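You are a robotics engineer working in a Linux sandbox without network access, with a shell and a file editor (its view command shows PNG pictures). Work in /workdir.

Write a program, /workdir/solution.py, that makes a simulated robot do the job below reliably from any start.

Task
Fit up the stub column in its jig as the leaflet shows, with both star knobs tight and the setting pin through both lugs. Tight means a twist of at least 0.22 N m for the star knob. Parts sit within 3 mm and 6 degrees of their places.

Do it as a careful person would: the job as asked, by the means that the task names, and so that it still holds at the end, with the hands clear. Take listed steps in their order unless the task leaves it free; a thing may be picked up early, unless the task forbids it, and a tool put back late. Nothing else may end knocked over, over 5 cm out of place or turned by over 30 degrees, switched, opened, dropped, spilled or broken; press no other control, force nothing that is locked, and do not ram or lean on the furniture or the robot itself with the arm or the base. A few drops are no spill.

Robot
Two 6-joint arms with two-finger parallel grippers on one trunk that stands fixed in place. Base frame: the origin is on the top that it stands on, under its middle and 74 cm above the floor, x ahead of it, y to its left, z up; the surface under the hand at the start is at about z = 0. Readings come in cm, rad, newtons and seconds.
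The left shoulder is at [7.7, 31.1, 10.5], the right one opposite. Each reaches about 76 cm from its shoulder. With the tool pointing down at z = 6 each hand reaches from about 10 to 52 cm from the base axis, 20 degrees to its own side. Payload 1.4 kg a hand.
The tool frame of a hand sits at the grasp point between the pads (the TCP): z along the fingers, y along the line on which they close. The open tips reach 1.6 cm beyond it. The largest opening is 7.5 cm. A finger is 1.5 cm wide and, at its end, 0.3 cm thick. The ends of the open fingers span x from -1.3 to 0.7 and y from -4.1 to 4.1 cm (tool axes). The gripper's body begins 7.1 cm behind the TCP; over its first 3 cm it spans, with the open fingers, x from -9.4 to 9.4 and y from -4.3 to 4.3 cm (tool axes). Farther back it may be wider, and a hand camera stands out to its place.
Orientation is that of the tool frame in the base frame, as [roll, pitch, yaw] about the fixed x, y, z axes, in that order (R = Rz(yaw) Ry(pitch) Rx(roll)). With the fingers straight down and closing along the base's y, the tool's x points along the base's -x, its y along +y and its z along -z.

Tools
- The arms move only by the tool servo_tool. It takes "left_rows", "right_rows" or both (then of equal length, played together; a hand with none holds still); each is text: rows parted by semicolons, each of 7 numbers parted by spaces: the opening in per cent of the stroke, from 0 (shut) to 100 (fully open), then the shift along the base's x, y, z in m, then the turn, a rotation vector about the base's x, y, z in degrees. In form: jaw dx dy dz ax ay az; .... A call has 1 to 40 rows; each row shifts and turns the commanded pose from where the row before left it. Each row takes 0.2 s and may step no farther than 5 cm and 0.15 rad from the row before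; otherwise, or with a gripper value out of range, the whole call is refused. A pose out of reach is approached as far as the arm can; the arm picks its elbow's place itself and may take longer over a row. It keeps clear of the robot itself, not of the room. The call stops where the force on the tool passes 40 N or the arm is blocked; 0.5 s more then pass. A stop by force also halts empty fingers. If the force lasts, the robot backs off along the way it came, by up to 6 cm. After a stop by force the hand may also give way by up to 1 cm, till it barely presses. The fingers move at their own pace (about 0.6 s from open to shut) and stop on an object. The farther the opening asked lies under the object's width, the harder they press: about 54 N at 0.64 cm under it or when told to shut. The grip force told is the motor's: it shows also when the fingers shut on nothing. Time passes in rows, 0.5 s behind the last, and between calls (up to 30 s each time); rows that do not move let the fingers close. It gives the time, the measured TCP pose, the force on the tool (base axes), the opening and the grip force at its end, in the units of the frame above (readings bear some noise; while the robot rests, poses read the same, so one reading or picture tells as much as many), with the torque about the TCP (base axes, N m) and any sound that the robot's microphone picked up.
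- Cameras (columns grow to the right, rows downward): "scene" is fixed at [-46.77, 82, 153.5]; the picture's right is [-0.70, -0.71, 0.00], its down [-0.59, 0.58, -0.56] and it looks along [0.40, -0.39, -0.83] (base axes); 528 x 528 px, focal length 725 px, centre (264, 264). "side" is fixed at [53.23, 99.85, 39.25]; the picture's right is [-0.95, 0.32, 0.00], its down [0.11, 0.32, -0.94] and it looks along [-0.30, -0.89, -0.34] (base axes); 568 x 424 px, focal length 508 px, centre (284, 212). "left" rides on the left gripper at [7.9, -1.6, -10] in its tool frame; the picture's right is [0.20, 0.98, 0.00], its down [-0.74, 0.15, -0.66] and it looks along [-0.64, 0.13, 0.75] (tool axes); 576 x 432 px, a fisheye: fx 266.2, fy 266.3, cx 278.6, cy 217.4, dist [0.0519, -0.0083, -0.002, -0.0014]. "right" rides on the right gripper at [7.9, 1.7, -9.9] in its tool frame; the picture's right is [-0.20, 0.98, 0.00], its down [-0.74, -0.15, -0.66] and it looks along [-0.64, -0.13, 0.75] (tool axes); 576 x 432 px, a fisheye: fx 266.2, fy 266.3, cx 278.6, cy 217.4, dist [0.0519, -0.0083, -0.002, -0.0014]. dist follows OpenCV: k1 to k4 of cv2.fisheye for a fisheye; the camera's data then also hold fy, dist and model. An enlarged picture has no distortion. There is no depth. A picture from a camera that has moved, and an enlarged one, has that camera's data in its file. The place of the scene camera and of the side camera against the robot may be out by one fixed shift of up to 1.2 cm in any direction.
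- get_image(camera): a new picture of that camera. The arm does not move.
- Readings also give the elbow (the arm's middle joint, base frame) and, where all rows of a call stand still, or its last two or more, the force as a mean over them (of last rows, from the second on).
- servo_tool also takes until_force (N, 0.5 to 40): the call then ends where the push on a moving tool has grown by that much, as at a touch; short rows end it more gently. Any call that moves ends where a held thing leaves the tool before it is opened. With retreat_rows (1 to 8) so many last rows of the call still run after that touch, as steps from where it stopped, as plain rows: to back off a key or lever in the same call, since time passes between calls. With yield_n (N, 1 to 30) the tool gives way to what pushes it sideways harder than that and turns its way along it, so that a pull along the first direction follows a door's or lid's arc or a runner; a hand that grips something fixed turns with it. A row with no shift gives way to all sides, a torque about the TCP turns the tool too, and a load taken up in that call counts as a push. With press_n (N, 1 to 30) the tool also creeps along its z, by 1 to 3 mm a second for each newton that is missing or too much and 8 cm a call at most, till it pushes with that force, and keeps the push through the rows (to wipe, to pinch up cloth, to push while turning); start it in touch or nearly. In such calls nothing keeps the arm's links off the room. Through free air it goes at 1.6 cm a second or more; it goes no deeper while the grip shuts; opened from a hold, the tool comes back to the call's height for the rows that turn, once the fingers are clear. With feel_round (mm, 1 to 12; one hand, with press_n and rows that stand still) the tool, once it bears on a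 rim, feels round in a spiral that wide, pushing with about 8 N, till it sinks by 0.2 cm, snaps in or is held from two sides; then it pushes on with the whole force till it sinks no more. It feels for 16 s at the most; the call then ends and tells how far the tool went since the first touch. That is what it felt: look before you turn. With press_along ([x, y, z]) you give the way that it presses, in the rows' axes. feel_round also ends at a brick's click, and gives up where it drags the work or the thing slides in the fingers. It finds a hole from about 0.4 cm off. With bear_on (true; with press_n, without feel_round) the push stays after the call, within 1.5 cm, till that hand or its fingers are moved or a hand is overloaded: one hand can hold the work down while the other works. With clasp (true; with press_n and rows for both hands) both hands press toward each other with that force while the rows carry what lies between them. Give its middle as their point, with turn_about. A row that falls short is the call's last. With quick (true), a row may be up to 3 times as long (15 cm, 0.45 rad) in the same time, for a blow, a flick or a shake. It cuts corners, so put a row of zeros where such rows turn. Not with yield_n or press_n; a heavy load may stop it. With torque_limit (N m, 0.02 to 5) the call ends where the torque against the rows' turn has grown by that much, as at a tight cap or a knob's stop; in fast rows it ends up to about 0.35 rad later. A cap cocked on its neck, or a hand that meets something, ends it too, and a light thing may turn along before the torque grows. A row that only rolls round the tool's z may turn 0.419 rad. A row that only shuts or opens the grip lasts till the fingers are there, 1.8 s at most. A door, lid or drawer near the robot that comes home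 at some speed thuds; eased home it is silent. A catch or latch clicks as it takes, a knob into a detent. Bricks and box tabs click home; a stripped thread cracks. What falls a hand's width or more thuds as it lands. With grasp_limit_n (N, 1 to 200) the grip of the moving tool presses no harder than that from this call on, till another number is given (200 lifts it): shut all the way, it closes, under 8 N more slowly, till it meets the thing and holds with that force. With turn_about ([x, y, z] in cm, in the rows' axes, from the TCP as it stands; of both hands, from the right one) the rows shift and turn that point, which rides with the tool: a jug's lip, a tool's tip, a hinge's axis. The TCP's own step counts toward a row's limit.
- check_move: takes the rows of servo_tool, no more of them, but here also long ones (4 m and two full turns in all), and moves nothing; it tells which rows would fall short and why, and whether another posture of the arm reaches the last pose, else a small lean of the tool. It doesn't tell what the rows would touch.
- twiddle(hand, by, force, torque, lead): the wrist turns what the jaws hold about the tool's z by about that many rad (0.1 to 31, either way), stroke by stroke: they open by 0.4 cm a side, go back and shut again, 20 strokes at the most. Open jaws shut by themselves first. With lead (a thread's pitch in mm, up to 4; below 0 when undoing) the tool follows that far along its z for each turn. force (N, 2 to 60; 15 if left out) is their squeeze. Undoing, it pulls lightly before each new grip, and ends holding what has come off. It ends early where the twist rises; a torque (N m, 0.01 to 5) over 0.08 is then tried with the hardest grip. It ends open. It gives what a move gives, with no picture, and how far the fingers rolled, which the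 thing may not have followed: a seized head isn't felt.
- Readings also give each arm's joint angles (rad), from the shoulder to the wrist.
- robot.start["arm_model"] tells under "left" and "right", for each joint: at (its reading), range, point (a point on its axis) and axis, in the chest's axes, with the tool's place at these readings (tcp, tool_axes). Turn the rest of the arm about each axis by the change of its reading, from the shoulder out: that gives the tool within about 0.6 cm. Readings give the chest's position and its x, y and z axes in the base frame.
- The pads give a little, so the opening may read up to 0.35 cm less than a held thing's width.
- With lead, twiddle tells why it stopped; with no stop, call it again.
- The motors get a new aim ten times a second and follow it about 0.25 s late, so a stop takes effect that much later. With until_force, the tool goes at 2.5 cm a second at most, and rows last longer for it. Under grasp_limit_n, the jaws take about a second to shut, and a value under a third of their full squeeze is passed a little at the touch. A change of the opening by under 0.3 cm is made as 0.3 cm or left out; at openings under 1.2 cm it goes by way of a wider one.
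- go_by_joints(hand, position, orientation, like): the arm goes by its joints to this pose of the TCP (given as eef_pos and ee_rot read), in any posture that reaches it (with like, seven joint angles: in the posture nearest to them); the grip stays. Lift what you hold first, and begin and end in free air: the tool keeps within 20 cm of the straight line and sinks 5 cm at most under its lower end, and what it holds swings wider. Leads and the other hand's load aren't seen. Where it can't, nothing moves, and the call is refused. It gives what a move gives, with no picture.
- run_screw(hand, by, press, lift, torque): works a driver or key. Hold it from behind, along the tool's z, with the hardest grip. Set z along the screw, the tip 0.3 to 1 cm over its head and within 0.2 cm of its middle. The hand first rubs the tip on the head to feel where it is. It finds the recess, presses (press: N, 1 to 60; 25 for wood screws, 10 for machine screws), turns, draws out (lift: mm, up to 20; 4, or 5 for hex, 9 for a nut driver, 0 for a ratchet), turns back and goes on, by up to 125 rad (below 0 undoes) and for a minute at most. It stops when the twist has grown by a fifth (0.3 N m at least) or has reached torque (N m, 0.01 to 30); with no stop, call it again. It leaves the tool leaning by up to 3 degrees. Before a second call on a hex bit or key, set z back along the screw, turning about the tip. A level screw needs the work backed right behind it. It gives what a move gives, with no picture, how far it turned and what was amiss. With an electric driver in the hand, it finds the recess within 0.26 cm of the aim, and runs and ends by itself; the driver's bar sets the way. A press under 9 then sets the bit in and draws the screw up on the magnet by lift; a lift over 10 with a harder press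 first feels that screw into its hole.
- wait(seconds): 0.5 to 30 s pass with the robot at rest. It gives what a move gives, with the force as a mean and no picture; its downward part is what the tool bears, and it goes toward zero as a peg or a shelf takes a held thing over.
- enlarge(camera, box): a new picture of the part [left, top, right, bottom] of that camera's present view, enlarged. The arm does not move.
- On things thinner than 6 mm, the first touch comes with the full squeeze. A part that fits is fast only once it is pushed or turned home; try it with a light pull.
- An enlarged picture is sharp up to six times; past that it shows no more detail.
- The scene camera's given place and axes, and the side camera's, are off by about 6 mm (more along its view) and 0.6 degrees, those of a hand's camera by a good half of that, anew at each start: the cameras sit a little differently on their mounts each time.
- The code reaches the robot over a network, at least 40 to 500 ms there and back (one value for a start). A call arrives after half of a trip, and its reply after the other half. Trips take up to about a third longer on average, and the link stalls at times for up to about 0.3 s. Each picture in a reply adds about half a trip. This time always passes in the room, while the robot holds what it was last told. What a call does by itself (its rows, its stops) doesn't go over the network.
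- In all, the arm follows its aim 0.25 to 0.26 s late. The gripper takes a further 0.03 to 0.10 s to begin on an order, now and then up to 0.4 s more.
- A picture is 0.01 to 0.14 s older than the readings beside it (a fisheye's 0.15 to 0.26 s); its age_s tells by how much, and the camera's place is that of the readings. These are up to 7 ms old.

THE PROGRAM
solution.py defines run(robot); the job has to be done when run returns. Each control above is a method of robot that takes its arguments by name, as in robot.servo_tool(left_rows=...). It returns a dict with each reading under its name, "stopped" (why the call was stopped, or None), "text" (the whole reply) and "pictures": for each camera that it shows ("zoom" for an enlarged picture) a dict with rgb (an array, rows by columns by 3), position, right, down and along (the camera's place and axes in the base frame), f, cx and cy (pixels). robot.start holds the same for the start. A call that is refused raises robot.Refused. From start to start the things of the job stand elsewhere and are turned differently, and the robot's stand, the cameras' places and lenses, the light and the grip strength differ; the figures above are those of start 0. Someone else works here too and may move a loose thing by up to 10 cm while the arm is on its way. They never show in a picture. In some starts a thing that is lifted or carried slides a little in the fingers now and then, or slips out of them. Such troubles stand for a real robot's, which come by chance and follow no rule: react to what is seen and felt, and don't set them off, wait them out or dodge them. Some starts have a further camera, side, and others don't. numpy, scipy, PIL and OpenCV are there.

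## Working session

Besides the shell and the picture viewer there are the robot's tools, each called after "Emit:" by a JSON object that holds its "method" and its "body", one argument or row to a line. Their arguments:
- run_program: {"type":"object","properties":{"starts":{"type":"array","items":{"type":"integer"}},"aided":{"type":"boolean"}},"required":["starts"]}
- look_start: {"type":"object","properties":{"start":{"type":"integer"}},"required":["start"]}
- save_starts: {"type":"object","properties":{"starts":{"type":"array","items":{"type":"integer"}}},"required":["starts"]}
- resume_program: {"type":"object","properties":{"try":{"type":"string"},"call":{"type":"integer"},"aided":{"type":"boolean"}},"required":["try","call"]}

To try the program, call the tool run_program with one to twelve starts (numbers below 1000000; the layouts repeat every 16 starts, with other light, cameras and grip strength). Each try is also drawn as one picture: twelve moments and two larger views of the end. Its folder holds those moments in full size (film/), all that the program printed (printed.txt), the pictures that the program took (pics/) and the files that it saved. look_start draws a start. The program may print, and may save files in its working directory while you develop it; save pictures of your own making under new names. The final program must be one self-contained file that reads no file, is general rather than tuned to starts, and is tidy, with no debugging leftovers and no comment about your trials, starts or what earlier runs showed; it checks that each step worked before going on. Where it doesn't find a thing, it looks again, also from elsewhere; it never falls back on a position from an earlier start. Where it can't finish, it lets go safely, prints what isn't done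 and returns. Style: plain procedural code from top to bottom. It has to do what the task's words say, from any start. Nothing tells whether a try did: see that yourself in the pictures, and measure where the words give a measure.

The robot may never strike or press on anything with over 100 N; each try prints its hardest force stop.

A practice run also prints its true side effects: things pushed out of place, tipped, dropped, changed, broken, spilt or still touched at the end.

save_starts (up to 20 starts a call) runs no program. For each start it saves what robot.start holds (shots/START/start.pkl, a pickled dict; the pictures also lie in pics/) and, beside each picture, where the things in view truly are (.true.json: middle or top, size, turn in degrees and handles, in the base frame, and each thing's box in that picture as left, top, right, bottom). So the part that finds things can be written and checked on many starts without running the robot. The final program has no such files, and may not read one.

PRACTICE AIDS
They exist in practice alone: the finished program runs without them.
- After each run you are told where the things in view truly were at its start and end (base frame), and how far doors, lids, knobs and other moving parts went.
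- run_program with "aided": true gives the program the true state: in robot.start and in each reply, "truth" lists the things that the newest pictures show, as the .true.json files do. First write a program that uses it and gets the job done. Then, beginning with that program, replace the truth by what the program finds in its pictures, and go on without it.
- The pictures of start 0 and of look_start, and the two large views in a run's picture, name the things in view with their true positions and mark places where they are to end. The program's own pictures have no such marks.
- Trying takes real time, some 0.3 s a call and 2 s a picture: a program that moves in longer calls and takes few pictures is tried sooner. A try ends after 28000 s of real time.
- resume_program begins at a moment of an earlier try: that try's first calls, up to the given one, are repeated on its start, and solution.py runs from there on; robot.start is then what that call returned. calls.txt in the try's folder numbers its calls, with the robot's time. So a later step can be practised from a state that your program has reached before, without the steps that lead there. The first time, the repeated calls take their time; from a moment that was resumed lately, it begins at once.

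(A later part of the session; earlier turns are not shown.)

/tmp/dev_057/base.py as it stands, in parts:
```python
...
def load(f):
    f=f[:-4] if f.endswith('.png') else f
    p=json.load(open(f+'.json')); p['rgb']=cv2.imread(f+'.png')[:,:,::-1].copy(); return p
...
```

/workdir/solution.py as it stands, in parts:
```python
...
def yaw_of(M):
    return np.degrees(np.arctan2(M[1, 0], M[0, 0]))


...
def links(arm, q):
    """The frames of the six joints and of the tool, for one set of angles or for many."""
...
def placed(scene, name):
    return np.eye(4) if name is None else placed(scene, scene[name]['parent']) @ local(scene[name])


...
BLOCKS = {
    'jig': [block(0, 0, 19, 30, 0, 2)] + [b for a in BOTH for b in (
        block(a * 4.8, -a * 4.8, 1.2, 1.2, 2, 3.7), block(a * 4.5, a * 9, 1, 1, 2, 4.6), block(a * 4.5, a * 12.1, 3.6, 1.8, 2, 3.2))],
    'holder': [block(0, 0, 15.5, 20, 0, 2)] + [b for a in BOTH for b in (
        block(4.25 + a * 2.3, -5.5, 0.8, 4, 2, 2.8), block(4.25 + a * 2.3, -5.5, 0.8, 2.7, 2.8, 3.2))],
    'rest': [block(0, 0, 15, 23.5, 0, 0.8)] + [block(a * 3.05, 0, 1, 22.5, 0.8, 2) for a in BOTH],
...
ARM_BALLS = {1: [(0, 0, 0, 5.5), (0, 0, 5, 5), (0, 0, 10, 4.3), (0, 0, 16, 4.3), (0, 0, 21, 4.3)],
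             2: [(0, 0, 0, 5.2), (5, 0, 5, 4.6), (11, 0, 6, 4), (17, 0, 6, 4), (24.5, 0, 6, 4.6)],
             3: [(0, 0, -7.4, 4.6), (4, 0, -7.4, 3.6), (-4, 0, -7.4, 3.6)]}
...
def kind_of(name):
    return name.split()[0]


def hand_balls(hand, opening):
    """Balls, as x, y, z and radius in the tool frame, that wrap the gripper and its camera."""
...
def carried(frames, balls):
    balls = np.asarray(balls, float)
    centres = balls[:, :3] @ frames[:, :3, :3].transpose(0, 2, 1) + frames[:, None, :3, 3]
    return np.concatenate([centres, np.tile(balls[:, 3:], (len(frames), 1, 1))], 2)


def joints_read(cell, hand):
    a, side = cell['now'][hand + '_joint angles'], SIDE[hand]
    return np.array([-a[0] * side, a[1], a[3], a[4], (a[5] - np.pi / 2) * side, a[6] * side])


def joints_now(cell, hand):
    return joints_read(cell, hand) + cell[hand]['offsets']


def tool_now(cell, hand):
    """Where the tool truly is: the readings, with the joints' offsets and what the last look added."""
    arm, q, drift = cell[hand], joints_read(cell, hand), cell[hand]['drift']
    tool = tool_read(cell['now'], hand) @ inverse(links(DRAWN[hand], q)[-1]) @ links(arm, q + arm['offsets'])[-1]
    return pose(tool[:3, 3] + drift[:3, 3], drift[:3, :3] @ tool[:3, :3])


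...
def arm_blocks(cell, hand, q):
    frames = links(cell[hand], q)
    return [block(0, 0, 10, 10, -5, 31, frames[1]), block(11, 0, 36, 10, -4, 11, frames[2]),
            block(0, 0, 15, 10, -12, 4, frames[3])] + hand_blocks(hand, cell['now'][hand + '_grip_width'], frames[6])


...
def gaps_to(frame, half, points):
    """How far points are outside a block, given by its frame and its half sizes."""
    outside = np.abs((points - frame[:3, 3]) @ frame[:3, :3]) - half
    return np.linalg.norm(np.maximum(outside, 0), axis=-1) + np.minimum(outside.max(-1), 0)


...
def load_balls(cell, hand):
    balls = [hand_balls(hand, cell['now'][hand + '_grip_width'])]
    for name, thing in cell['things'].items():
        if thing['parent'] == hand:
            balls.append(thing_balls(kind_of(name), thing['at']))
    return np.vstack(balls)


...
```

```bash
cd /workdir; sed -n 1182,1512p solution.py
```

```text
# ---------------------------------------------------------------- choosing hands and grips

def sine(degrees):
    return np.sin(np.radians(degrees))


def toe(lean):
    """How far the lowest corner of a leaning finger lies under the middle of its end."""
    return max(0.5 * sine(lean), -0.76 * sine(lean))


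def grip(kind, end, heading, lean, width, spare, cost, lying=np.eye(4), roll=0):
    """A way to hold a thing that stands, or lies at the given pose: the middle of the fingers' ends, and the hand's slant.
    Its exits are the moves, along the fingers or straight up, that take the fingers clear of the thing."""
    tool, exits = inverse(lying) @ aimed(end, heading, lean) @ flat(0, 0, -1.6, roll), []
    fingers = hand_balls('left', 0)[:, :3] * (1, 0, 1)
    for way in [(0, 0, -1)] + [(lying @ tool)[2, :3]] * (lean != 0):
        shifts = np.outer(np.arange(1.5, 9, 0.25), way)
        points = apply(tool, fingers + shifts[:, None])
        gaps = np.min([gaps_to(frame, half, points).min(1) for frame, half in BLOCKS[kind]], 0)
        exits.append(pose(shifts[np.argmax(gaps > 1.1)]))
    if abs(lean) < 15:
        exits.append(exits[-1] @ shift(z=1.6) @ turn('y', -9) @ shift(z=-1.6))
    return {'tool': tool, 'lean': lean, 'upright': lying[2, 2] > 0.9, 'exits': exits,
            'width': width, 'opening': min(width + 2 * spare, STROKE), 'cost': cost, 'slack': 0.0}


GRIPS = {
    'sole': [grip('sole', (-0.3 + 0.5 * sine(a), side * 4.525, 0.23 + toe(a)), 0, a, 3.95, 0.8, a / 8) for a in (0, 10, 20, 30) for side in BOTH],
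    'head': [grip('head', (-0.4 + 1.2 * sine(a), 0, -0.45 + toe(a)), 0, a, 5.6, 0.7, a / 30) for a in (0, 12, 24, 36, 45)]
    + [grip('head', (-0.4 + 0.5 * sine(a), 0, 0.23 + toe(a)), 0, a, 5.6, 0.7, 5 + a / 8) for a in (-15, 0, 15, 30)],
    'strap': [grip('strap', (-0.4 + sine(a), 0, 0.28 + toe(a)), 0, a, 2.4, 0.7, abs(a) / 30) for a in (-30, -15, 0, 12, 24, 34, 42)]
    + [grip('strap', (x, 0, 0.22 + toe(a)), 0, a, 2.4, 0.7, 4) for x, a in ((-2.2, 46), (1, -36))]
    + [grip('strap', (0, -0.4 + 0.5 * sine(a), 0.28 + toe(a)), 90, a, 7.0, 0.3, 6 + abs(a) / 30) for a in (-36, -18, 0, 20, 40)],
    'knob': [grip('knob', (0.9 * sine(a), 0, 0.5), 0, a, 3.3, 0.95, abs(a) / 30) for a in (-28, -14, 0, 12, 24, 36, 44)],
    'post': [grip('post', apply(turn('z', h), (x, 0, z)), h, a, 5.0, 1.0, abs(a - 15) / 30 + (a > 60)) for h in (0, 90) for x, z, a in
             ((-0.6, 6.8, 0), (0, 6.8, 15), (0.6, 6.8, 30), (1.1, 6.8, 45), (1.3, 7.0, 60), (0.6, 7.8, 70))],
    'gusset': [grip('gusset', (-0.85, 0, 2.7), 180, a, 0.6, 0.6, abs(a - 45) / 15) for a in (38, 45, 54)]
    + [grip('gusset', (-0.9, 0, 2.7), 180, a, 0.6, 0.6, 0.5 + abs(a) / 30) for a in (-24, -12, 0, 12, 24)]
    + [grip('gusset', (-0.6, 0, 3.2), 0, a, 0.6, 0.6, 1 + abs(a) / 15) for a in (-20, -10, 0)]
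    + [grip('gusset', (x, 0, z), 0, a, 0.6, 0.6, 2 + a / 10) for x, z, a in ((0.1, 2.6, 7), (0.6, 1.8, 11))],
    'lug': [grip('lug', (-0.5 + 1.8 * sine(a), 0, 1.6 + 0.6 * sine(a)), 0, a, 0.6, 0.5, abs(a) / 45) for a in (-15, 0, 15, 30, 45)]
    + [grip('lug', (0, 0, 3.0), 0, a, 0.6, 0.5, a / 30) for a in (52, 58)]
    + [grip('lug', (0, -0.3 + 0.9 * sine(a), 2.8), 90, a, 4.4, 0.7, 20) for a in (0, 20, 40, 55, 68)],
    'pin': [grip('pin', (x, 0, -0.55), 0, a, 1.2, 0.5, cost) for x, a, cost in ((-3.6, 32, 3), (-3.4, 45, 0), (-3.3, 56, 0.5))]
    + [grip('pin', (-3.4, 0, -0.55), 180, a, 1.2, 0.5, 0.8) for a in (0, -15, -30)]
    + [grip('pin', (-3.2, 0, toe(a) - 0.37), 0, a, 1.2, 0.5, 6) for a in (30, 42)]
    + [grip('pin', (-3.3, 0, toe(a) - 0.37), 180, a, 1.2, 0.5, 6) for a in (0, -15, -30)]}

# Grips on the post's top from any side, good only to fetch it from afar.
FETCHES = [grip('post', apply(turn('z', h), (x, 0, z)), h, a, 6.0, 0.75, 3 - 3 * x) for h in range(0, 360, 6)
           for x, z, a in ((0.8, 8.4, 68), (0.6, 9.3, 78), (0, 9.5, 80), (-0.4, 9.5, 80), (-1, 9.5, 77))]

# The poses in which a thing can come to rest on a flat top, and grips that take it up from those that are not upright.
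RESTING = {'sole': [np.eye(4)], 'head': [np.eye(4)], 'pin': [shift(z=0.627)],
           'strap': [np.eye(4), shift(0, 0.5, 1.2) @ turn('x', 90)],
           'knob': [np.eye(4), shift(z=2.4) @ turn('x', 180), shift(0, 1.2, 1.76) @ turn('x', 90)],
           'post': [np.eye(4)] + [shift(5, 0, 2.5) @ turn('y', -90) @ turn('z', a) for a in (0, 90)],
           'gusset': [shift(0, 0.88 * a, 0.29) @ turn('x', 90 * a) for a in BOTH]
           + [shift(z=1.9) @ turn('y', -90), shift(z=2.11) @ turn('y', 113.4), shift(z=0.56)],
           'lug': [shift(0, 0.8, 0.29) @ turn('x', 90), shift(z=2.2) @ turn('y', 90), shift(z=4.4) @ turn('y', 180), shift(z=0.56)]}
SLANTS = [(heading, lean) for heading in (0, 180) for lean in (-30, -15, 0, 15, 30, 42)]
RESCUES = {'strap': [grip('strap', (x, 0, 0.7), h, a, 1.0, 0.7, abs(a) / 30, lying=RESTING['strap'][1]) for h, a in SLANTS for x in (-2.6, 2.6)],
           'knob': [grip('knob', (0, 0, 1.7 + toe(a)), h + 30, a, 2.3, 0.7, abs(a) / 30, lying=RESTING['knob'][1]) for h, a in SLANTS]
           + [grip('knob', (0, 0, 2.2), h, a, 2.4, 0.7, abs(a) / 30, lying=RESTING['knob'][2]) for h, a in SLANTS],
           'post': [grip('post', (1.5, 0, 1.6), h, a, 5.0, 1.0, abs(a) / 30, lying=M) for h, a in SLANTS for M in RESTING['post'][1:]],
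           'gusset': [grip('gusset', (-0.05, 0, 0.23 + toe(a)), h + 90, a, 3.7, 0.7, abs(a) / 10, lying=M) for h, a in SLANTS for M in RESTING['gusset'][:2]]
           + [grip('gusset', end, h, a, 0.6, 0.6, abs(a) / 30, lying=M) for h, a in SLANTS
              for end, M in zip([(-0.4, 0, 1.8), (0.4, 0, 1.6)], RESTING['gusset'][2:])],
           'lug': [grip('lug', (0, 0, 0.23 + toe(a)), h + 90, a, 4.4, 0.7, abs(a) / 10, lying=RESTING['lug'][0]) for h, a in SLANTS]
           + [grip('lug', end, h, a, 0.6, 0.6, abs(a) / 30, lying=M) for h, a in SLANTS
              for end, M in zip([(0.3, 0, 2.4), (0, 0, 3.5)], RESTING['lug'][1:])]}

# The turns that leave a thing looking the same.
ALIKE = {kind: [turn('z', a) for a in range(0, 360, step)] for kind, step in
         {'sole': 90, 'head': 180, 'strap': 180, 'knob': 60, 'post': 180, 'gusset': 360, 'lug': 180}.items()}
ALIKE['pin'] = [turn('xz', (roll, a)) for a in (0, 180) for roll in (0, -15, 15, -30, 30, -45, 45, -60, 60)]

# How high a thing's frame is when it stands on the bench, and how far it is lifted to be clear of its place.
FOOT = {'sole': 0, 'head': 0, 'strap': 0, 'knob': 0, 'post': 0, 'gusset': 0.56, 'lug': 0.56}
LIFT = {'sole': 3.2, 'head': 2.2, 'strap': 3.3, 'knob': 2.6, 'post': 2.4, 'gusset': 2.4, 'lug': 2.0, 'pin': 2.0}

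# How far apart along their fingers two hands begin and end when they pass a thing on.
APART = 6.5


def station(parent, at, **marks):
    return {'parent': parent, 'at': at, **marks}


GOALS = {'sole': [station('jig', shift(z=2))],
         'strap': [station('jig', flat(a * 4.5, a * 9, 2.6, 90)) for a in BOTH],
         'knob': [station('jig', shift(a * 4.5, a * 9, 3.6), strokes=(120,)) for a in BOTH],
         'post': [station('sole', turn('z', 90))],
         'gusset': [station('sole', turn('z', a) @ shift(4.5, 0, 0.6)) for a in range(0, 360, 90)],
         'head': [station('post', shift(z=10))],
         'lug': [station('head', shift(0, a * 1.6, 0.6)) for a in BOTH],
         'pin': [station('head', flat(0, 0, 3.2, 90))]}


def where(cell, place):
    return placed(cell['things'], place['parent']) @ place['at']


def lifted(kind, place, M, more=0.0):
    """The pose from which a held thing goes to M at a station: a gusset keeps off the post, the pin comes endwise."""
    if kind == 'pin' and place['parent'] == 'head':
        return shift(z=0.4 * more) @ M @ shift(-place.get('endwise', 7.6) - 0.5 * more)
    height = (LIFT[kind] if place['parent'] or place.get('perched') else 1.2) + more
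    return shift(z=height) @ M @ shift(0.2 * height * (kind == 'gusset' and place['parent'] == 'sole'))


def reach_cost(cell, hand, kind, place, g, way):
    """How awkward it is for an arm to serve a station by a grip, and the joint angles that it passes there."""
    M = where(cell, place) @ way['alike']
    tool = M @ g['tool']
    if way['stroke'] and tool[2, 2] > -0.89:
        return np.inf, None
    strokes = [M @ turn('z', -a) @ g['tool'] for a in np.arange(way['stroke'] + 15, 20, -45)]
    q = [joints_for(cell[hand], passed) for passed in [tool, lifted(kind, place, M) @ g['tool'], tool @ way['exit']] + strokes]
    room = min(leeway(cell[hand], angles) for angles in q) + g['slack'] / 8
    if room < 0.03:
        return np.inf, None
    cost = g['cost'] / 2 + 30 * (1 - way['exit'][2, 2]) + abs(tool[2, 1]) * (3 if place['parent'] == 'holder' else 1)
    bend = min(angles[2] for angles in q)
    cost += 0.12 / room + 0.12 / (bend - 0.2) ** 2 + np.interp(bend, (0.5, 0.75), (6, 0)) + 0.4 * abs(q[0][4]) + 0.2 * abs(q[0][5])
    if way['stroke']:
        cost += abs(g['lean']) / 8 + 3e4 / way['stroke'] ** 2 - 1.5
    return cost, np.vstack([np.linspace(q[0], end, 12)[[1, 6, 11]] for end in q[1:3]] + q[3:])


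def crowding_cost(cell, hand, q, g, blocks):
    """Grows as the fingers, or with a wider berth the rest of the arm, come near to other things or to the parked arm."""
    blocks = blocks + [block(0, 0, 8, 8, -5, 31, links(DRAWN[other(hand)], PARKED[other(hand)])[1])]
    balls = np.unique(np.vstack([hand_balls(hand, g['opening']), hand_balls(hand, g['width'])]), axis=0)
    gap, berth = (clearance(cell, hand, q, balls[rows], blocks).min() + g['slack'] for rows in (balls[:, 3] == 0, balls[:, 3] > 0))
    return 0.2 / gap + 1.2 / (berth - 0.3) if gap > 0.05 and berth > 0.5 else np.inf


def ways_at(cell, name, place, holds, alikes=None):
    """The best way in which each hold, a hand and a grip, can serve a station:
    its cost, the thing's like pose, the fingers' exit and, for a knob, the stroke."""
    kind, ways, blocks = kind_of(name), {}, obstacles(cell, without=[name])
    for k, (hand, g) in holds.items():
        tries = [{'alike': alike, 'exit': out, 'stroke': stroke} for alike in alikes or ALIKE[kind]
                 for out in g['exits'] for stroke in place.get('strokes', (0,))]
        least = np.inf
        for cost, q, way in sorted(((*reach_cost(cell, hand, kind, place, g, way), way) for way in tries), key=lambda entry: entry[0])[:16]:
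            if cost + 0.6 < least:
                cost += crowding_cost(cell, hand, q, g, blocks)
                if cost < least:
                    least, ways[k] = cost, dict(way, cost=cost)
    return ways


def cheapest(here, there):
    """The cost of the best single carry between two stations, and its hold."""
    return min(((here[k]['cost'] + there[k]['cost'], k) for k in here if k in there), default=(np.inf, None))


def bare_spots(cell, name, radius, near):
    """Points of the bench with so much room round them for a thing, the handiest first."""
    room = cv2.distanceTransform((cell['bench'] * ~taken(cell, [name])).astype(np.uint8), cv2.DIST_L2, 5) * CELL
    spots = GROUND[::8, 32::8][room[::8, 32::8] > max(radius, {'sole': 10.5, 'head': 6.5}.get(name, 0))]
    reach = np.linalg.norm(spots[:, None] - [(6, 30), (6, -30)], axis=2).min(1)
    start, end = (np.linalg.norm(spots - point, axis=1) for point in (placed(cell['things'], name)[:2, 3], near))
    chosen = []
    for spot in spots[np.argsort(end + 0.3 * start + 2 * np.maximum(22 - reach, 0))]:
        if len(chosen) < 70 and all(np.linalg.norm(spot - before) > 5 for before in chosen):
            chosen.append(spot)
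    return chosen


def bench_stops(cell, name, goal):
    """Stations on the bare bench at which a thing can wait for a new grip."""
    kind = kind_of(name)
    spots = bare_spots(cell, name, 4.8, where(cell, goal)[:2, 3]) if kind in FOOT else []
    return [station(None, flat(*spot, FOOT[kind], yaw)) for spot in spots for yaw in range(0, 360 // len(ALIKE[kind]), 30)]


def holds_of(grips):
    return dict(enumerate(itertools.product(SIDE, grips)))


def present_hold(cell, name):
    """The hand that holds a thing, and the grip as it truly is."""
    thing = cell['things'][name]
    return thing['parent'], dict(thing['grip'], tool=inverse(thing['at']), cost=0, slack=0.2)


def choose(cell, name, goal, stops=None):
    """The first carry of the best way to the goal, straight or, if stops are given, by one of them or by the bare bench
    for a new grip: its cost, hand and grip, the way at the start, the station and the way there."""
    thing, kind = cell['things'][name], kind_of(name)
    holds = holds_of(GRIPS[kind])
    there = ways_at(cell, name, goal, holds)
    if thing['parent'] in SIDE:
        holds[-1], here = present_hold(cell, name), {-1: {'cost': 1}} if thing['grip']['upright'] else {}
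        there |= ways_at(cell, name, goal, {-1: holds[-1]})
    else:
        here = ways_at(cell, name, thing, holds)
    marks = {k: 2.5 * cell['failures'].count((name, hand, g['lean'])) for k, (hand, g) in holds.items()}
    for k, way in (*here.items(), *there.items()):
        way['cost'] += marks[k]
    direct, key = cheapest(here, there)
    best, place, ways = direct, goal, there
    if best > 9 and here and there and stops is not None:
        for count, stop in enumerate(stops + bench_stops(cell, name, goal)):
            via = ways_at(cell, name, stop, {k: holds[k] for k in here})
            first, first_key = cheapest(here, via)
            if first < best:
                onward = ways_at(cell, name, stop, {k: holds[k] for k in there if k >= 0})
                second = min((way['cost'] + marks[k] + there[k]['cost'] for k, way in onward.items()), default=np.inf)
                cost = first + second + (stop['parent'] is None) * FOOT[kind] * 3
                if cost < best and second < direct - 1:
                    best, key, place, ways = cost, first_key, stop, via
            if best < 9 + count / 8:
                break
    if key is None:
        return {}
    return {'cost': best, 'hand': holds[key][0], 'grip': holds[key][1], 'from': here[key], 'place': place, 'to': ways[key]}


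def takings(kind, giver, held):
    """The ways in which the other hand can close on a thing that is held by a grip: a cost, its grip's number and the like pose."""
    blocks, found = hand_blocks(giver, held['width'], held['tool']) + hand_blocks(giver, held['opening'], held['tool']), []
    for (k, g), alike in itertools.product(enumerate(GRIPS[kind]), ALIKE[kind]):
        tools = np.array([alike @ g['tool'] @ shift(z=-back) for back in (0, 1.5, 3, APART)])
        balls = carried(tools, np.vstack([hand_balls(other(giver), g[key]) for key in ('width', 'opening')]))
        gap = min((gaps_to(frame, half, balls[..., :3]) - 1.3 * balls[..., 3]).min() for frame, half in blocks)
        if gap > 0.15:
            found.append((1.5 / gap, k, alike))
    return sorted(found, key=lambda entry: entry[0])


def choose_rescue(cell, name):
    """The best way to take up a thing, however it lies, so that the other hand can take it over."""
    kind, plans = kind_of(name), []
    if cell['things'][name]['parent'] in SIDE:
        return dict(zip(('hand', 'grip'), present_hold(cell, name)))
    holds = holds_of(GRIPS[kind] + RESCUES.get(kind, []))
    for k, way in ways_at(cell, name, cell['things'][name], holds).items():
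        hand, g = holds[k]
        for cost, _, _ in takings(kind, hand, g)[:1]:
            cost += way['cost'] + 2.5 * cell['failures'].count((name, hand, g['lean']))
            plans.append({'cost': cost, 'hand': hand, 'grip': g, 'from': way})
    return min(plans, key=lambda plan: plan['cost'], default={})


def choose_fetch(cell, name):
    """How a hand best gets hold of the post where it stands out of good reach."""
    holds = holds_of(FETCHES if name == 'post' else [])
    ways = ways_at(cell, name, cell['things'][name], holds, [np.eye(4)])
    plans = [{'cost': way['cost'], 'hand': holds[k][0], 'grip': holds[k][1], 'from': way, 'fetch': True} for k, way in ways.items()]
    return min(plans, key=lambda plan: plan['cost'], default={})


def choose_drag(cell, name):
    """How the shut fingertips best press their lowest corner on a low thing's middle, where a strap or a knob has a hole,
    and draw it to where it is easily taken."""
    kind, thing = kind_of(name), cell['things'][name]
    points, blocks = skin(kind, thing['at']), obstacles(cell, without=[name])
    if thing['parent'] or kind == 'sole' or np.ptp(points[:, 2]) > 7:
        return {}
    top = np.r_[apply(thing['at'], middle_of(kind))[:2], points[:, 2].max() + 0.5]

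    def press(heading, lean, roll):
        tips = apply(aimed((0, 0, 0), heading, lean) @ turn('z', roll), list(itertools.product((0.37, -0.75), (-0.3, 0.3), [0])))
        return grip(kind, top - tips[tips[:, 2] < tips[:, 2].min() + 0.05].mean(0), heading, lean, 0, 0, 9 / abs(lean), thing['at'], roll)

    presses = holds_of(itertools.starmap(press, itertools.product(range(0, 360, 20), (-38, -22, 22, 42), (0, -45, 45, -68, 68))))
    here, plans = ways_at(cell, name, thing, presses, [np.eye(4)]), []
    presses = {k: presses[k] for k in sorted(here, key=lambda k: here[k]['cost'])[:12]}
    inland = GROUND[cv2.erode(cell['bench'], np.ones((30, 30))) > 0]
    for far, angle in itertools.product((3, 6, 10, 14), range(0, 360, 30)):
        step = apply(turn('z', angle), (far, 0, 0))
        path = points[::3] + np.linspace((0, 0, 0.15), step + (0, 0, 0.15), 2 * far)[:, None]
        if np.abs(inland - (top + step)[:2]).max(1).min() < 1 and all(gaps_to(frame, half, path).min() > 0 for frame, half in blocks):
            halfway, end = (station(None, pose(part * step) @ thing['at']) for part in (0.5, 1))
            takes = sorted(way['cost'] for way in ways_at(cell, name, end, holds_of(GRIPS[kind] + RESCUES.get(kind, []))).values())
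            on_the_way = ways_at(cell, name, halfway, presses, [np.eye(4)])
            cost, k = cheapest(here, ways_at(cell, name, end, {k: presses[k] for k in on_the_way}, [np.eye(4)]))
            if k is not None:
                cost += far / 4 + np.minimum(takes + [40] * 3, 40)[:3].mean()
                plans.append({'cost': cost, 'hand': presses[k][0], 'grip': presses[k][1], 'from': here[k], 'drag': step})
    return min(plans, key=lambda plan: plan['cost'], default={})


def next_move(cell, name, goal, stops, stuck):
    """The plan for a thing's next move. The arms' margins from their own limits are lessened only where there is none."""
    for daring in (0, 0.7, 1.4):
        for hand in SIDE:
            cell[hand]['daring'] = daring
        if ways_at(cell, name, goal, holds_of(GRIPS[kind_of(name)])):
            plan = choose(cell, name, goal, stops) or choose_rescue(cell, name)
            if cell['things'][name]['parent'] not in SIDE and (stuck or plan.get('cost', np.inf) > 25):
                plan = choose_drag(cell, name) or choose_fetch(cell, name) or plan
            if plan:
                return plan
    raise Trouble(f'no hand can take the {name} from where it is to its place')


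def choose_meeting(cell, name, goal):
    """Where two hands best pass a held thing on: the giver's joint angles, and the taker's grip and way."""
    kind, (giver, held) = kind_of(name), present_hold(cell, name)
    taker, rng = other(giver), np.random.default_rng(len(cell['failures']))
    there = ways_at(cell, name, goal, {k: (taker, g) for k, g in enumerate(GRIPS[kind])})
    options = sorted(((cost + there.get(k, {'cost': 8 + GRIPS[kind][k]['cost']})['cost'], GRIPS[kind][k], alike)
                      for cost, k, alike in takings(kind, giver, held)), key=lambda option: option[0])[:8]

    def strain(hand, tool):
        q = [joints_for(cell[hand], tool @ shift(z=-back)) for back in (0, APART)]
        room = min(leeway(cell[hand], angles) for angles in q)
        return (0.5 / room + 0.5 / q[0][2] ** 2, np.array(q)) if room > 0.15 else (np.inf, None)

    choices = []
    for R in Rotation.random(8000, random_state=rng).as_matrix():
        M = pose(rng.uniform((18, -18, 10), (42, 18, 32)), R)
        first, giving = strain(giver, M @ held['tool'])
        for cost, g, alike in options if first < np.inf else []:
            second, taking = strain(taker, M @ alike @ g['tool'])
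            choices += [(cost + first + second + M[2, 3] / 10, giving, taking, g, alike)] * int(second < np.inf)
    blocks = obstacles(cell)
    for cost, giving, taking, g, alike in sorted(choices, key=lambda choice: choice[0]):
        giver_arm = arm_blocks(cell, giver, giving[0])
        if (clearance(cell, giver, giving, load_balls(cell, giver), blocks).min() > 2.5
                and clearance(cell, taker, taking, hand_balls(taker, g['opening']), blocks + giver_arm[:3]).min() > 2.5):
            return giving[0], g, {'alike': alike, 'exit': shift(z=-APART)}
    raise Trouble(f'the {name} cannot be passed to the other hand')
```

```bash
cd /workdir; sed -n 1985,2072p solution.py; sed -n 2500,2650p solution.py
```

```text
# ---------------------------------------------------------------- picking up

def hover(cell, hand, tools):
    """Goes through free air to the first of these poses that the arm takes with ease, or else to the last."""
    balls, blocks = load_balls(cell, hand), obstacles(cell, hand)
    choices = [joints_for(cell[hand], tool) for tool in tools]
    easy = (q for q in choices if leeway(cell[hand], q) > 0.05 and clearance(cell, hand, q, balls, blocks)[0] > 0.9)
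    travel(cell, hand, next(easy, choices[-1]))


def reach_for(cell, name, hand, g, way, unsure=None, place=None):
    """Brings the open fingers round a thing, or round the place where it should be, by sight."""
    things = cell['things']
    place = place or things[name]

    def tool(out):
        return where(cell, place) @ way['alike'] @ g['tool'] @ out

    def seen(rough):
        found = look(cell, hand, name, corners_of(things, name), unsure, rough)
        if found is not None and found < 0.38:
            raise Trouble(f'the {name} is not where it was')

    if place['parent'] != other(hand):
        park(cell, other(hand))
    cell[hand]['jaw'] = g['opening']
    hover(cell, hand, [shift(z=more) @ tool(way['exit']) for more in (2.5, 1.2, 0)])
    seen(True)
    if miss(cell, hand, tool(way['exit']))[1] > 25 or not ways_at(cell, name, place, {0: (hand, dict(g, slack=0.15))}, [way['alike']]):
        raise Trouble(f'the {name} cannot be taken that way')
    for out, within in ((way['exit'], 0.2), (np.eye(4), 0.12)):
        for tries in range(4):
            far, turned = miss(cell, hand, tool(out))
            if far < within * (1 + tries / 2) and turned < 1.5 + tries / 2:
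                break
            if far > 2 and tries > 1 or turned > 25:
                raise Trouble(f'the {hand} hand does not get to the {name}')
            settle(cell, hand, tool(out), within)
            seen(False)
        else:
            if miss(cell, hand, tool(out))[0] > 0.5:
                raise Trouble(f'the {hand} hand does not get to the {name}')


def grasp(cell, name, hand, g, way):
    """Shuts the fingers on a thing and sees how it lies between them."""
    things = cell['things']
    width = open_to(cell, hand, 0)
    if abs(width - g['width']) > 0.3:
        raise Trouble(f'the {name} was not gripped')
    things[name].update(at=things[name]['at'] @ way['alike'], home=None, grip=g)
    look(cell, hand, name, corners_of(things, name), {name: doubt(0.05, 0.1, 0.02, 1, 0.5, 1.5)})
    off = to_twist(inverse(things[hand]['at']) @ placed(things, name) @ g['tool'])
    if np.linalg.norm(off[3:]) > 1:
        raise Trouble(f'the {name} lies otherwise than it seemed')
    put(things, name, hand, from_twist(off * (1, 0, 1, 0, 1, 0)) @ inverse(g['tool']))


def pick(cell, name, plan):
    """Takes a thing by the planned grip and lifts it clear."""
    things, hand, g = cell['things'], plan['hand'], plan['grip']
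    place = dict(things[name])
    reach_for(cell, name, hand, g, plan['from'])
    grasp(cell, name, hand, g, plan['from'])
    clear = lifted(kind_of(name), place, placed(things, name), 0.5)
    if name != 'pin' or place['parent'] != 'head':
        rise(cell, hand, 1.2, 5)
    for _ in range(3):
        settle(cell, hand, clear @ inverse(things[name]['at']), 0.5, tries=2)
        look_at_load(cell, name)
        if placed(things, name)[2, 3] > clear[2, 3] - 0.6:
            break


def hand_over(cell, name, goal):
    """Passes a held thing to the other hand, which takes it by a grip that suits the goal."""
    giver, held = present_hold(cell, name)
    q, g, way = choose_meeting(cell, name, goal)
    travel(cell, giver, q)
    look_at_load(cell, name)
    reach_for(cell, name, other(giver), g, way)
    grasp(cell, name, other(giver), g, way)
    open_to(cell, giver, held['opening'])
    glide(cell, giver, tool_now(cell, giver) @ shift(z=-APART), 0.7)
    park(cell, giver)
    look_at_load(cell, name)



# ---------------------------------------------------------------- the job

def back_off(cell, hand):
    """Opens a hand and draws it up and back."""
    open_to(cell, hand, cell[hand]['jaw'] or cell['now'][hand + '_grip_width'] + 1.5)
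    glide(cell, hand, shift(z=2.5) @ tool_now(cell, hand) @ shift(z=-2.5))


def set_aside(cell, name):
    """Takes whatever is in the fingers to the bare bench, within good reach, lowers it till it is borne and lets it go."""
    things, hand = cell['things'], cell['things'][name]['parent']
    tool, foot = tool_now(cell, hand), cell[hand]['foot'][:2]
    spots = bare_spots(cell, name, 7, foot + 42 * unit(tool[:2, 3] - foot))
    with contextlib.suppress(Trouble):
        hover(cell, hand, [flat(*spot, 13, yaw) @ pose(rotation=tool[:3, :3]) for spot in spots for yaw in (0, -20, 20, -40, 40)] + [tool])
    lower(cell, hand, 30)
    kind, M = kind_of(name), placed(things, name)
    put(things, name, None, lying_at(cell, kind, shift(z=-skin(kind, M)[:, 2].min()) @ M), False)
    back_off(cell, hand)


def fetch(cell, name, plan):
    """Takes a far thing by its top, however it is turned, sets it down nearer and finds it again."""
    things, hand = cell['things'], plan['hand']
    reach_for(cell, name, hand, plan['grip'], plan['from'])
    if open_to(cell, hand, 0) < 4.5:
        raise Trouble(f'the {name} was not gripped')
    things[name]['grip'] = plan['grip']
    attach(things, name, hand)
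    rise(cell, hand, 4, 10)
    set_aside(cell, name)
    hunt(cell, name, corners_of(things, name).mean(0))


def recover(cell, name, plan, source):
    """Gets the hands clear after a mishap, and finds the thing again unless it is still well in the fingers."""
    things, failure = cell['things'], (name, plan['hand'], plan['grip']['lean'])
    cell['failures'].append(failure)
    holder, places = things[name]['parent'], [source]
    if holder not in SIDE:
        places = [dict(things[name])]
    elif cell['now'][holder + '_grip_width'] < 0.25:
        put(things, name, None, placed(things, name), False)
    elif 'place' in plan and np.linalg.norm(off_goal(cell, name, plan)[:3]) < 8:
        glide(cell, holder, lifted(kind_of(name), plan['place'], goal_of(cell, plan), 0.5) @ inverse(things[name]['at']), 0.7)
    for hand in SIDE:
        if hand != things[name]['parent'] and np.linalg.norm(tool_now(cell, hand)[:3, 3] - placed(things, name)[:3, 3]) < 16:
            back_off(cell, hand)
    if things[name]['parent'] in SIDE and (not still_held(cell, name) or cell['failures'].count(failure) % 3 == 0):
        set_aside(cell, name)
        places = [dict(things[name])]
    if things[name]['parent'] not in SIDE:
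        seek(cell, name, places)


def deliver(cell, name, plan):
    """Carries a held thing to the planned station and leaves it there."""
    place = plan['place']
    carry(cell, name, plan)
    if place['parent'] is None:
        stand(cell, name, plan)
    elif 'strokes' in place:
        start_thread(cell, name, plan)
    elif name == 'pin':
        thread_pin(cell, name, plan)
    elif not any(seat(cell, name, plan, attempt) for attempt in range(len(OFF_POST))):
        raise Trouble(f'the {name} did not go into its place')
    let_go(cell, name, plan, shift(ENTERED * (name == 'pin'), 0, 0.95 * ('strokes' in place)))


def bring(cell, name, goal, stops):
    """Gets a thing to its goal from wherever it is, and begins afresh after a mishap.
    Gives False where the mishap has undone an earlier step."""
    source, misses = dict(cell['things'][name]), 0
    for _ in range(16):
        plan, misses = next_move(cell, name, goal, stops, misses == 3), misses % 3
        if cell['things'][name]['parent'] not in SIDE:
            source = dict(cell['things'][name])
        try:
            if 'drag' in plan:
                drag(cell, name, plan)
            elif 'fetch' in plan:
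                fetch(cell, name, plan)
            elif cell['things'][name]['parent'] not in SIDE:
                misses += 1
                pick(cell, name, plan)
                misses = 0
                if name == 'pin' and source['parent'] == 'head' and not lugs_ready(cell):
                    return False
            if 'place' in plan:
                deliver(cell, name, plan)
            elif cell['things'][name]['parent'] in SIDE:
                hand_over(cell, name, goal)
            if plan.get('place') is goal:
                return True
        except Trouble:
            if name not in cell['things']:
                raise
            recover(cell, name, plan, source)
            if name == 'pin' and not lugs_ready(cell):
                return False
    raise Trouble(f'the {name} could not be brought to its place')


def steps_left(cell):
    """The kinds of part that are not all fitted, in the leaflet's order, each with its empty places."""
    left = {kind: [goal for k, goal in enumerate(goals) if (kind, k) not in cell['done'].values()] for kind, goals in GOALS.items()}
    return {kind: goals for kind, goals in left.items() if goals}


def fit_up(cell):
    """Does the leaflet's steps in their order; among like parts, the hardest place comes first."""
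    for _ in range(24):
        kind, goals = next(iter(steps_left(cell).items()))
        if kind == 'post':
            seek(cell, 'post', [dict(cell['things']['post'])])
        if kind == 'pin' and not lugs_ready(cell):
            continue
        names = [name for name in cell['things'] if kind_of(name) == kind and name not in cell['done']]
        costs = [{name: choose(cell, name, goal).get('cost', np.inf) for name in names} for goal in goals]
        k = int(np.argmax([min(cost.values()) for cost in costs]))
        goal, costs = goals.pop(k), costs[k]
        stops = goals if kind == 'gusset' else []
        if min(costs.values()) > 9:
            costs = {name: choose(cell, name, goal, stops).get('cost', np.inf) for name in names}
        name = min(costs, key=costs.get)
        if not bring(cell, name, goal, stops):
            continue
        if kind == 'knob':
            screw_down(cell, name, goal)
        cell['done'][name] = kind, [g is goal for g in GOALS[kind]].index(True)
        if kind == 'pin' and true_up(cell):
            return
    raise Trouble('parts keep coming out of their places')


def run(robot):
    cell = new_cell(robot)
    try:
        survey(cell)
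        fit_up(cell)
        print('The column is fitted up, with both knobs tight and the pin through both lugs.')
    except (Trouble, ValueError, KeyError) as trouble:
        print(f"Stopped, as {trouble}. Not done: {', '.join(steps_left(cell) or ['centring the pin'])}.")
        for name in [name for name, thing in cell['things'].items() if thing['parent'] in SIDE]:
            set_aside(cell, name)
    for hand in SIDE:
        with contextlib.suppress(Trouble):
            park(cell, hand)
```

```bash
cd /workdir; cat > /tmp/geo11.py <<'E'
import sys,pickle,numpy as np
sys.path.insert(0,'/workdir')
import solution as S
np.set_printoptions(precision=2,suppress=True,linewidth=170)
for r in ('045_start427','050_start443'):
    c=pickle.load(open(f'/workdir/runs/{r}/cell_trouble0.pkl','rb'))
    if isinstance(c,tuple): print(len(c),[type(x) for x in c]); c=c[0]
    print(r,c.keys())
    for h in S.SIDE: c[h].setdefault('daring',0)
    q=S.joints_now(c,'left'); print('q',q,'read',S.joints_read(c,'left'),'right',S.joints_now(c,'right'))
    F=S.links(c['left'],q)
    for f in F: print(f[:3,3])
    print(S.tool_now(c,'left'))
    for n in c['things']:
        M=S.placed(c['things'],n); print(n,c['things'][n]['parent'],M[:3,3],round(S.yaw_of(M),1))
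    balls=S.load_balls(c,'left')
    fr=S.links(c['left'],q[None])
    ev=np.concatenate([S.carried(fr[k],S.ARM_BALLS[k]) for k in (1,2,3)]+[S.carried(fr[-1],S.hand_balls('left',c['now']['left_grip_width']))],1)[0]
    out=[]
    for n in c['things']:
        if n in S.SIDE: continue
        M=S.placed(c['things'],n)
        g=np.min([S.gaps_to(M@f,h,ev[:,:3])-ev[:,3] for f,h in S.BLOCKS[S.kind_of(n)]],0)
        out.append((round(g.min(),2),n,int(g.argmin()),ev[g.argmin()]))
    for o in sorted(out,key=lambda o:o[0])[:5]: print(o)
    print('bench',(ev[:,2]-ev[:,3]).min())
    g=np.min([S.gaps_to(f,h,ev[:,:3])-ev[:,3] for f,h in S.arm_blocks(c,'right',S.joints_now(c,'right'))],0); print('right arm',g.min(),g.argmin())
E
python /tmp/geo11.py
```

```text
045_start427 dict_keys(['now', 'things', 'views', 'done', 'failures', 'unseen', 'left', 'right', 'bench', 'plan', 'calls'])
q [-0.89  1.04  0.57  1.29 -0.05 -0.22] read [-0.89  1.05  0.58  1.15 -0.08 -0.19] right [-0.48 -0.36  1.75  1.2  -0.01 -0.  ]
[ 9.15 29.29  9.44]
[10.41 27.74  9.44]
[24.78 10.03 22.75]
[40.37 -9.18 27.65]
[ 41.46 -10.52  20.45]
[ 41.46 -10.52  20.45]
[ 41.22 -10.04   3.42]
[[-0.43  0.9   0.1  41.08]
 [ 0.88  0.44 -0.19 -9.89]
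 [-0.22  0.01 -0.98  2.07]
 [ 0.    0.    0.    1.  ]]
left None [41.08 -9.89  2.07] 116.2
right None [ 27.45 -41.04  22.61] 152.5
jig None [32.14 25.11  0.  ] -0.0
rest None [36.34 50.86  0.  ] -88.2
sole jig [32.12 25.09  2.  ] -0.1
head rest [44.11 51.11  2.  ] -88.2
holder None [21.88 -5.7   0.  ] 36.0
gusset 1 holder [14.04 -2.12  2.  ] -144.0
gusset 2 holder [16.97 -6.17  2.  ] -144.0
gusset 3 holder [ 19.91 -10.21   2.  ] -144.0
gusset 4 holder [ 22.84 -14.26   2.  ] -144.0
lug 1 holder [20.92  2.87  2.  ] 36.0
lug 2 holder [23.85 -1.18  2.  ] 36.0
pin holder [28.55 -7.65  3.43] 36.0
leaflet None [53.79 21.68  0.  ] 1.4
post None [57.44 59.58  0.  ] 50.2
strap 1 jig [27.64 16.09  2.6 ] 90.0
strap 2 jig [36.67 34.16  2.6 ] 90.3
knob 1 jig [36.64 34.11  3.55] 97.1
knob 2 left [ 41.3  -10.3    0.09] -63.7
(np.float64(-0.32), 'knob 2', 37, array([ 40.25, -11.76,   2.04,   0.  ]))
(np.float64(5.33), 'holder', 29, array([ 38.97, -10.56,   3.49,  -0.  ]))
(np.float64(6.75), 'pin', 177, array([35.04, -1.3 , 11.63,  2.1 ]))
(np.float64(8.57), 'lug 2', 177, array([35.04, -1.3 , 11.63,  2.1 ]))
(np.float64(8.77), 'jig', 1, array([13.13, 24.38, 11.96,  5.  ]))
bench 1.7424924690672166
right arm 22.988702305251998 11
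050_start443 dict_keys(['now', 'things', 'views', 'done', 'failures', 'unseen', 'left', 'right', 'bench', 'shares', 'plan', 'calls'])
q [-0.89  1.07  0.53  1.31 -0.06 -0.22] read [-0.89  1.07  0.54  1.18 -0.09 -0.19] right [-0.49 -0.35  1.75  1.2   0.    0.  ]
[ 9.04 29.26  9.51]
[10.3  27.71  9.51]
[24.85  9.71 22.21]
[40.37 -9.48 27.4 ]
[ 41.41 -10.77  20.19]
[ 41.41 -10.77  20.19]
[ 41.03 -10.17   3.16]
[[ -0.43   0.9    0.09  40.91]
 [  0.88   0.44  -0.18 -10.07]
 [ -0.2    0.    -0.98   1.87]
 [  0.     0.     0.     1.  ]]
left None [ 40.91 -10.07   1.87] 115.8
right None [ 27.46 -41.14  22.41] 152.3
jig None [32.11 25.03  0.  ] -0.4
rest None [36.36 50.81  0.  ] -88.6
sole jig [32.15 25.02  2.  ] -0.5
head rest [44.13 51.02  2.  ] -88.5
holder None [21.56 -5.63  0.  ] 35.8
gusset 1 holder [13.73 -2.03  2.  ] -144.2
gusset 2 holder [16.65 -6.09  2.  ] -144.2
gusset 3 holder [ 19.57 -10.15   2.  ] -144.2
gusset 4 holder [ 22.5 -14.2   2. ] -144.2
lug 1 holder [20.62  2.94  2.  ] 35.8
lug 2 holder [23.55 -1.12  2.  ] 35.8
pin holder [28.22 -7.61  3.43] 35.8
leaflet None [53.79 21.31  0.  ] 1.0
post None [57.58 59.54  0.  ] 50.1
strap 1 jig [27.59 16.08  2.6 ] 89.9
strap 2 jig [36.69 34.01  2.6 ] 89.7
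knob 1 None [ 41.42 -10.7    0.  ] -4.1
knob 2 jig [27.54 16.07  3.55] 19.2
(np.float64(-0.0), 'knob 1', 73, array([43.32, -8.93,  1.48,  0.  ]))
(np.float64(4.79), 'holder', 29, array([ 37.91, -11.1 ,   3.26,  -0.  ]))
(np.float64(6.66), 'pin', 177, array([34.99, -1.44, 11.48,  2.1 ]))
(np.float64(8.46), 'knob 2', 3, array([19.12, 16.8 , 17.21,  4.3 ]))
(np.float64(8.74), 'lug 2', 177, array([34.99, -1.44, 11.48,  2.1 ]))
bench 1.478975290642458
right arm 22.87047282926946 11
```

```bash
cd /workdir; sed -n 335,366p runs/045_start427/log.txt | cut -c1-200; echo; sed -n 335,356p runs/050_start443/log.txt | cut -c1-200; sed -n 485,500p runs/045_start427/calls.txt | cut -c1-250; sed -n 490,500p runs/050_start443/calls.txt | cut -c1-250; grep -n -i "stop" runs/057_start523/calls.txt | head
```

```text
   moved knob 1 [-0.01 -0.01 -0.03  0.07 -0.    0.38]
  stroke 180 0.34 3.27 [0.08, 0.0, 0.05] None
look 65 knob 1 jigg=0.69/305 kno1=0.77/92 hand [ 0.02 -0.01  0.   -0.01 -0.08 -0.04]
   moved knob 1 [-0.01 -0.01 -0.02  0.03  0.05  0.08]
  stroke 180 0.27 3.27 [0.0, 0.11, 0.06] None
look 66 knob 1 jigg=0.69/307 kno1=0.75/91 hand [-0.01  0.01  0.01  0.04  0.08  0.07]
   moved knob 1 [-0.01 -0.01 -0.03  0.04  0.03  0.56]
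  stroke 180 0.19 3.27 [0.3, 0.14, 0.06] None
look 67 knob 1 jigg=0.68/315 kno1=0.74/94 hand [-0.   -0.   -0.04 -0.04 -0.   -0.19]
   moved knob 1 [-0.01 -0.02 -0.05 -0.02  0.1  -0.07]
  stroke 180 0.1 3.27 [0.04, 0.02, 0.01] None
look 68 knob 1 jigg=0.70/314 kno1=0.74/91 hand [-0.   -0.02  0.01 -0.   -0.08  0.2 ]
   moved knob 1 [-0.01 -0.01 -0.03  0.01  0.12  0.82]
  stroke 180 0.04 3.27 [0.31, 0.04, 0.11] None
look 69 knob 1 jigg=0.83/229 kno1=0.79/92 hand [-0.03 -0.15 -0.01 -0.18  0.09 -0.27]
   moved knob 1 [-0.   -0.02 -0.03  0.01  0.11  0.19]
STOP left stopped in row 19 (left hand): the torque grew by the amount asked; the commanded pose is now the measured one [0.2, 0.3, 0.2] [37.04, 34.58, 5.75]
  stroke 132.37 -0.02 3.27 [-0.09, 0.02, 0.01] stopped in row 19 (left hand): the torque grew by the amount asked; the commanded pose is now the measured one
  torque 0.27 167.17
  torque 0.37 165.07
  torque 0.42 162.63
  torque 0.47 159.84
  torque 0.59 157.58
== checkpoint knob 1 call 467 time 965.0 MB 432
PICK knob 2 left lean 12 cost 6.07 t 965.0
look 70 knob 2 kno2=0.70/517 hand [-0.03  0.04 -0.16  1.08  0.   -0.  ]
   moved knob 2 [ 0.37 -0.47  0.    0.    0.   -0.19]
  miss 1.73 1.19
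look 71 knob 2 kno2=0.68/536 hand [-0.03 -0.02  0.01  0.5  -0.03 -0.01]
   moved knob 2 [0.1  0.08 0.   0.   0.   0.1 ]
  miss 0.2 0.68
  miss 3.18 8.48

   moved knob 2 [-0.   -0.01 -0.01  0.02  0.07 -0.17]
  stroke 180 0.06 3.27 [0.2, -0.39, 0.11] None
look 66 knob 2 jigg=0.74/302 kno2=0.77/91 hand [-0.03 -0.09  0.01 -0.02 -0.03 -0.27]
   moved knob 2 [-0.   -0.01 -0.04  0.05  0.09  0.63]
STOP left stopped in row 23 (left hand): the torque grew by the amount asked; the commanded pose is now the measured one [1.0, -1.0, 0.3] [27.1, 14.21, 5.94]
  stroke 180 -0.02 3.27 [0.03, 0.1, -0.05] stopped in row 23 (left hand): the torque grew by the amount asked; the commanded pose is now the measured one
  torque 0.22 145.84
  torque 0.39 144.13
  torque 0.44 141.79
  torque 0.53 139.36
== checkpoint knob 2 call 457 time 816.8 MB 420
PICK knob 1 left lean 12 cost 5.92 t 816.8
look 67 knob 1 kno1=0.68/515 hand [-0.03  0.06 -0.11  1.3   0.29 -0.  ]
   moved knob 1 [ 0.39 -0.63  0.    0.    0.   -0.13]
  miss 2.13 1.14
look 68 knob 1 kno1=0.67/555 hand [-0.04 -0.04 -0.11  0.16  0.17 -0.02]
   moved knob 1 [0.13 0.16 0.   0.   0.   0.28]
  miss 0.25 0.64
  miss 3.12 8.64
AGAIN knob 1 knob 1 0.25 0.67 -90.14 141.64
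look 69 knob 1 kno1=0.67/533 hand [-0.    0.    0.    0.02  0.06 -0.  ]
   moved knob 1 [ 0.14 -0.49  0.    0.    0.   -0.01]
485 994.5 s wait
486 994.8 s get_image
487 995.3 s enlarge
488 997.2 s servo_tool
489 998.5 s wait
490 998.9 s get_image
491 999.4 s enlarge
492 1001.3 s servo_tool
493 1002.6 s wait
494 1002.9 s get_image
495 1003.4 s enlarge
496 1005.6 s servo_tool
497 1006.9 s servo_tool
498 1009.4 s servo_tool
499 1011.5 s servo_tool
500 1013.5 s servo_tool
490 854.2 s enlarge
491 855.7 s servo_tool
492 857.1 s servo_tool
493 858.5 s servo_tool
494 859.5 s wait
495 859.6 s get_image
496 859.8 s enlarge
497 861.6 s servo_tool
498 862.8 s servo_tool
499 866.4 s servo_tool
500 867.8 s servo_tool
```

```bash
cd /workdir; grep -H "^STOP.*passed its limit" runs/0[3-5]*/log.txt | sed -e 's/runs\///' -e 's/\/log.txt//' -e 's/the force on the tool passed its limit//' -e 's/(the readings.*measured one//' | cut -c1-160 | tail -50
```

```text
033_start131:STOP right stopped in row 4 (right hand):  at 42 N  [2.4, 0.6, -0.7] [34.89, 20.36, 9.75]
033_start139:STOP left stopped in row 5 (left hand):  at 40 N  [5.3, -6.6, 3.1] [40.42, -13.07, 7.02]
035_start194:STOP left stopped in row 27 (left hand):  at 40 N  [0.8, 0.3, -0.2] [21.18, 32.14, 6.41]
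036_start219:STOP left stopped in row 3 (left hand):  at 40 N  [-2.7, 3.8, -1.7] [43.49, -15.8, 6.98]
036_start219:STOP left stopped in row 5 (left hand):  at 40 N  [2.1, -2.6, 0.1] [39.84, -12.8, 4.81]
036_start219:STOP left stopped in row 2 (left hand):  at 40 N  [3.2, -4.3, -0.7] [39.03, -12.0, 3.19]
036_start219:STOP left stopped in row 5 (left hand):  at 40 N  [1.0, -1.1, 0.4] [39.85, -12.86, 5.11]
038_start225:STOP left stopped in row 12 (left hand):  at 40 N  [2.2, 0.1, -3.9] [61.35, 40.62, 11.74]
038_start225:STOP left stopped in row 5 (left hand):  at 40 N  [3.5, 0.5, -1.3] [60.33, 40.26, 11.48]
038_start225:STOP left stopped in row 16 (left hand):  at 40 N  [11.4, -0.4, 3.5] [58.95, 39.98, 12.97]
045_start427:STOP left stopped in row 3 (left hand):  at 40 N  [3.4, -5.3, 1.0] [39.49, -12.54, 4.02]
050_start443:STOP left stopped in row 4 (left hand):  at 40 N  [-4.6, 6.6, 1.6] [39.61, -12.55, 4.66]
```

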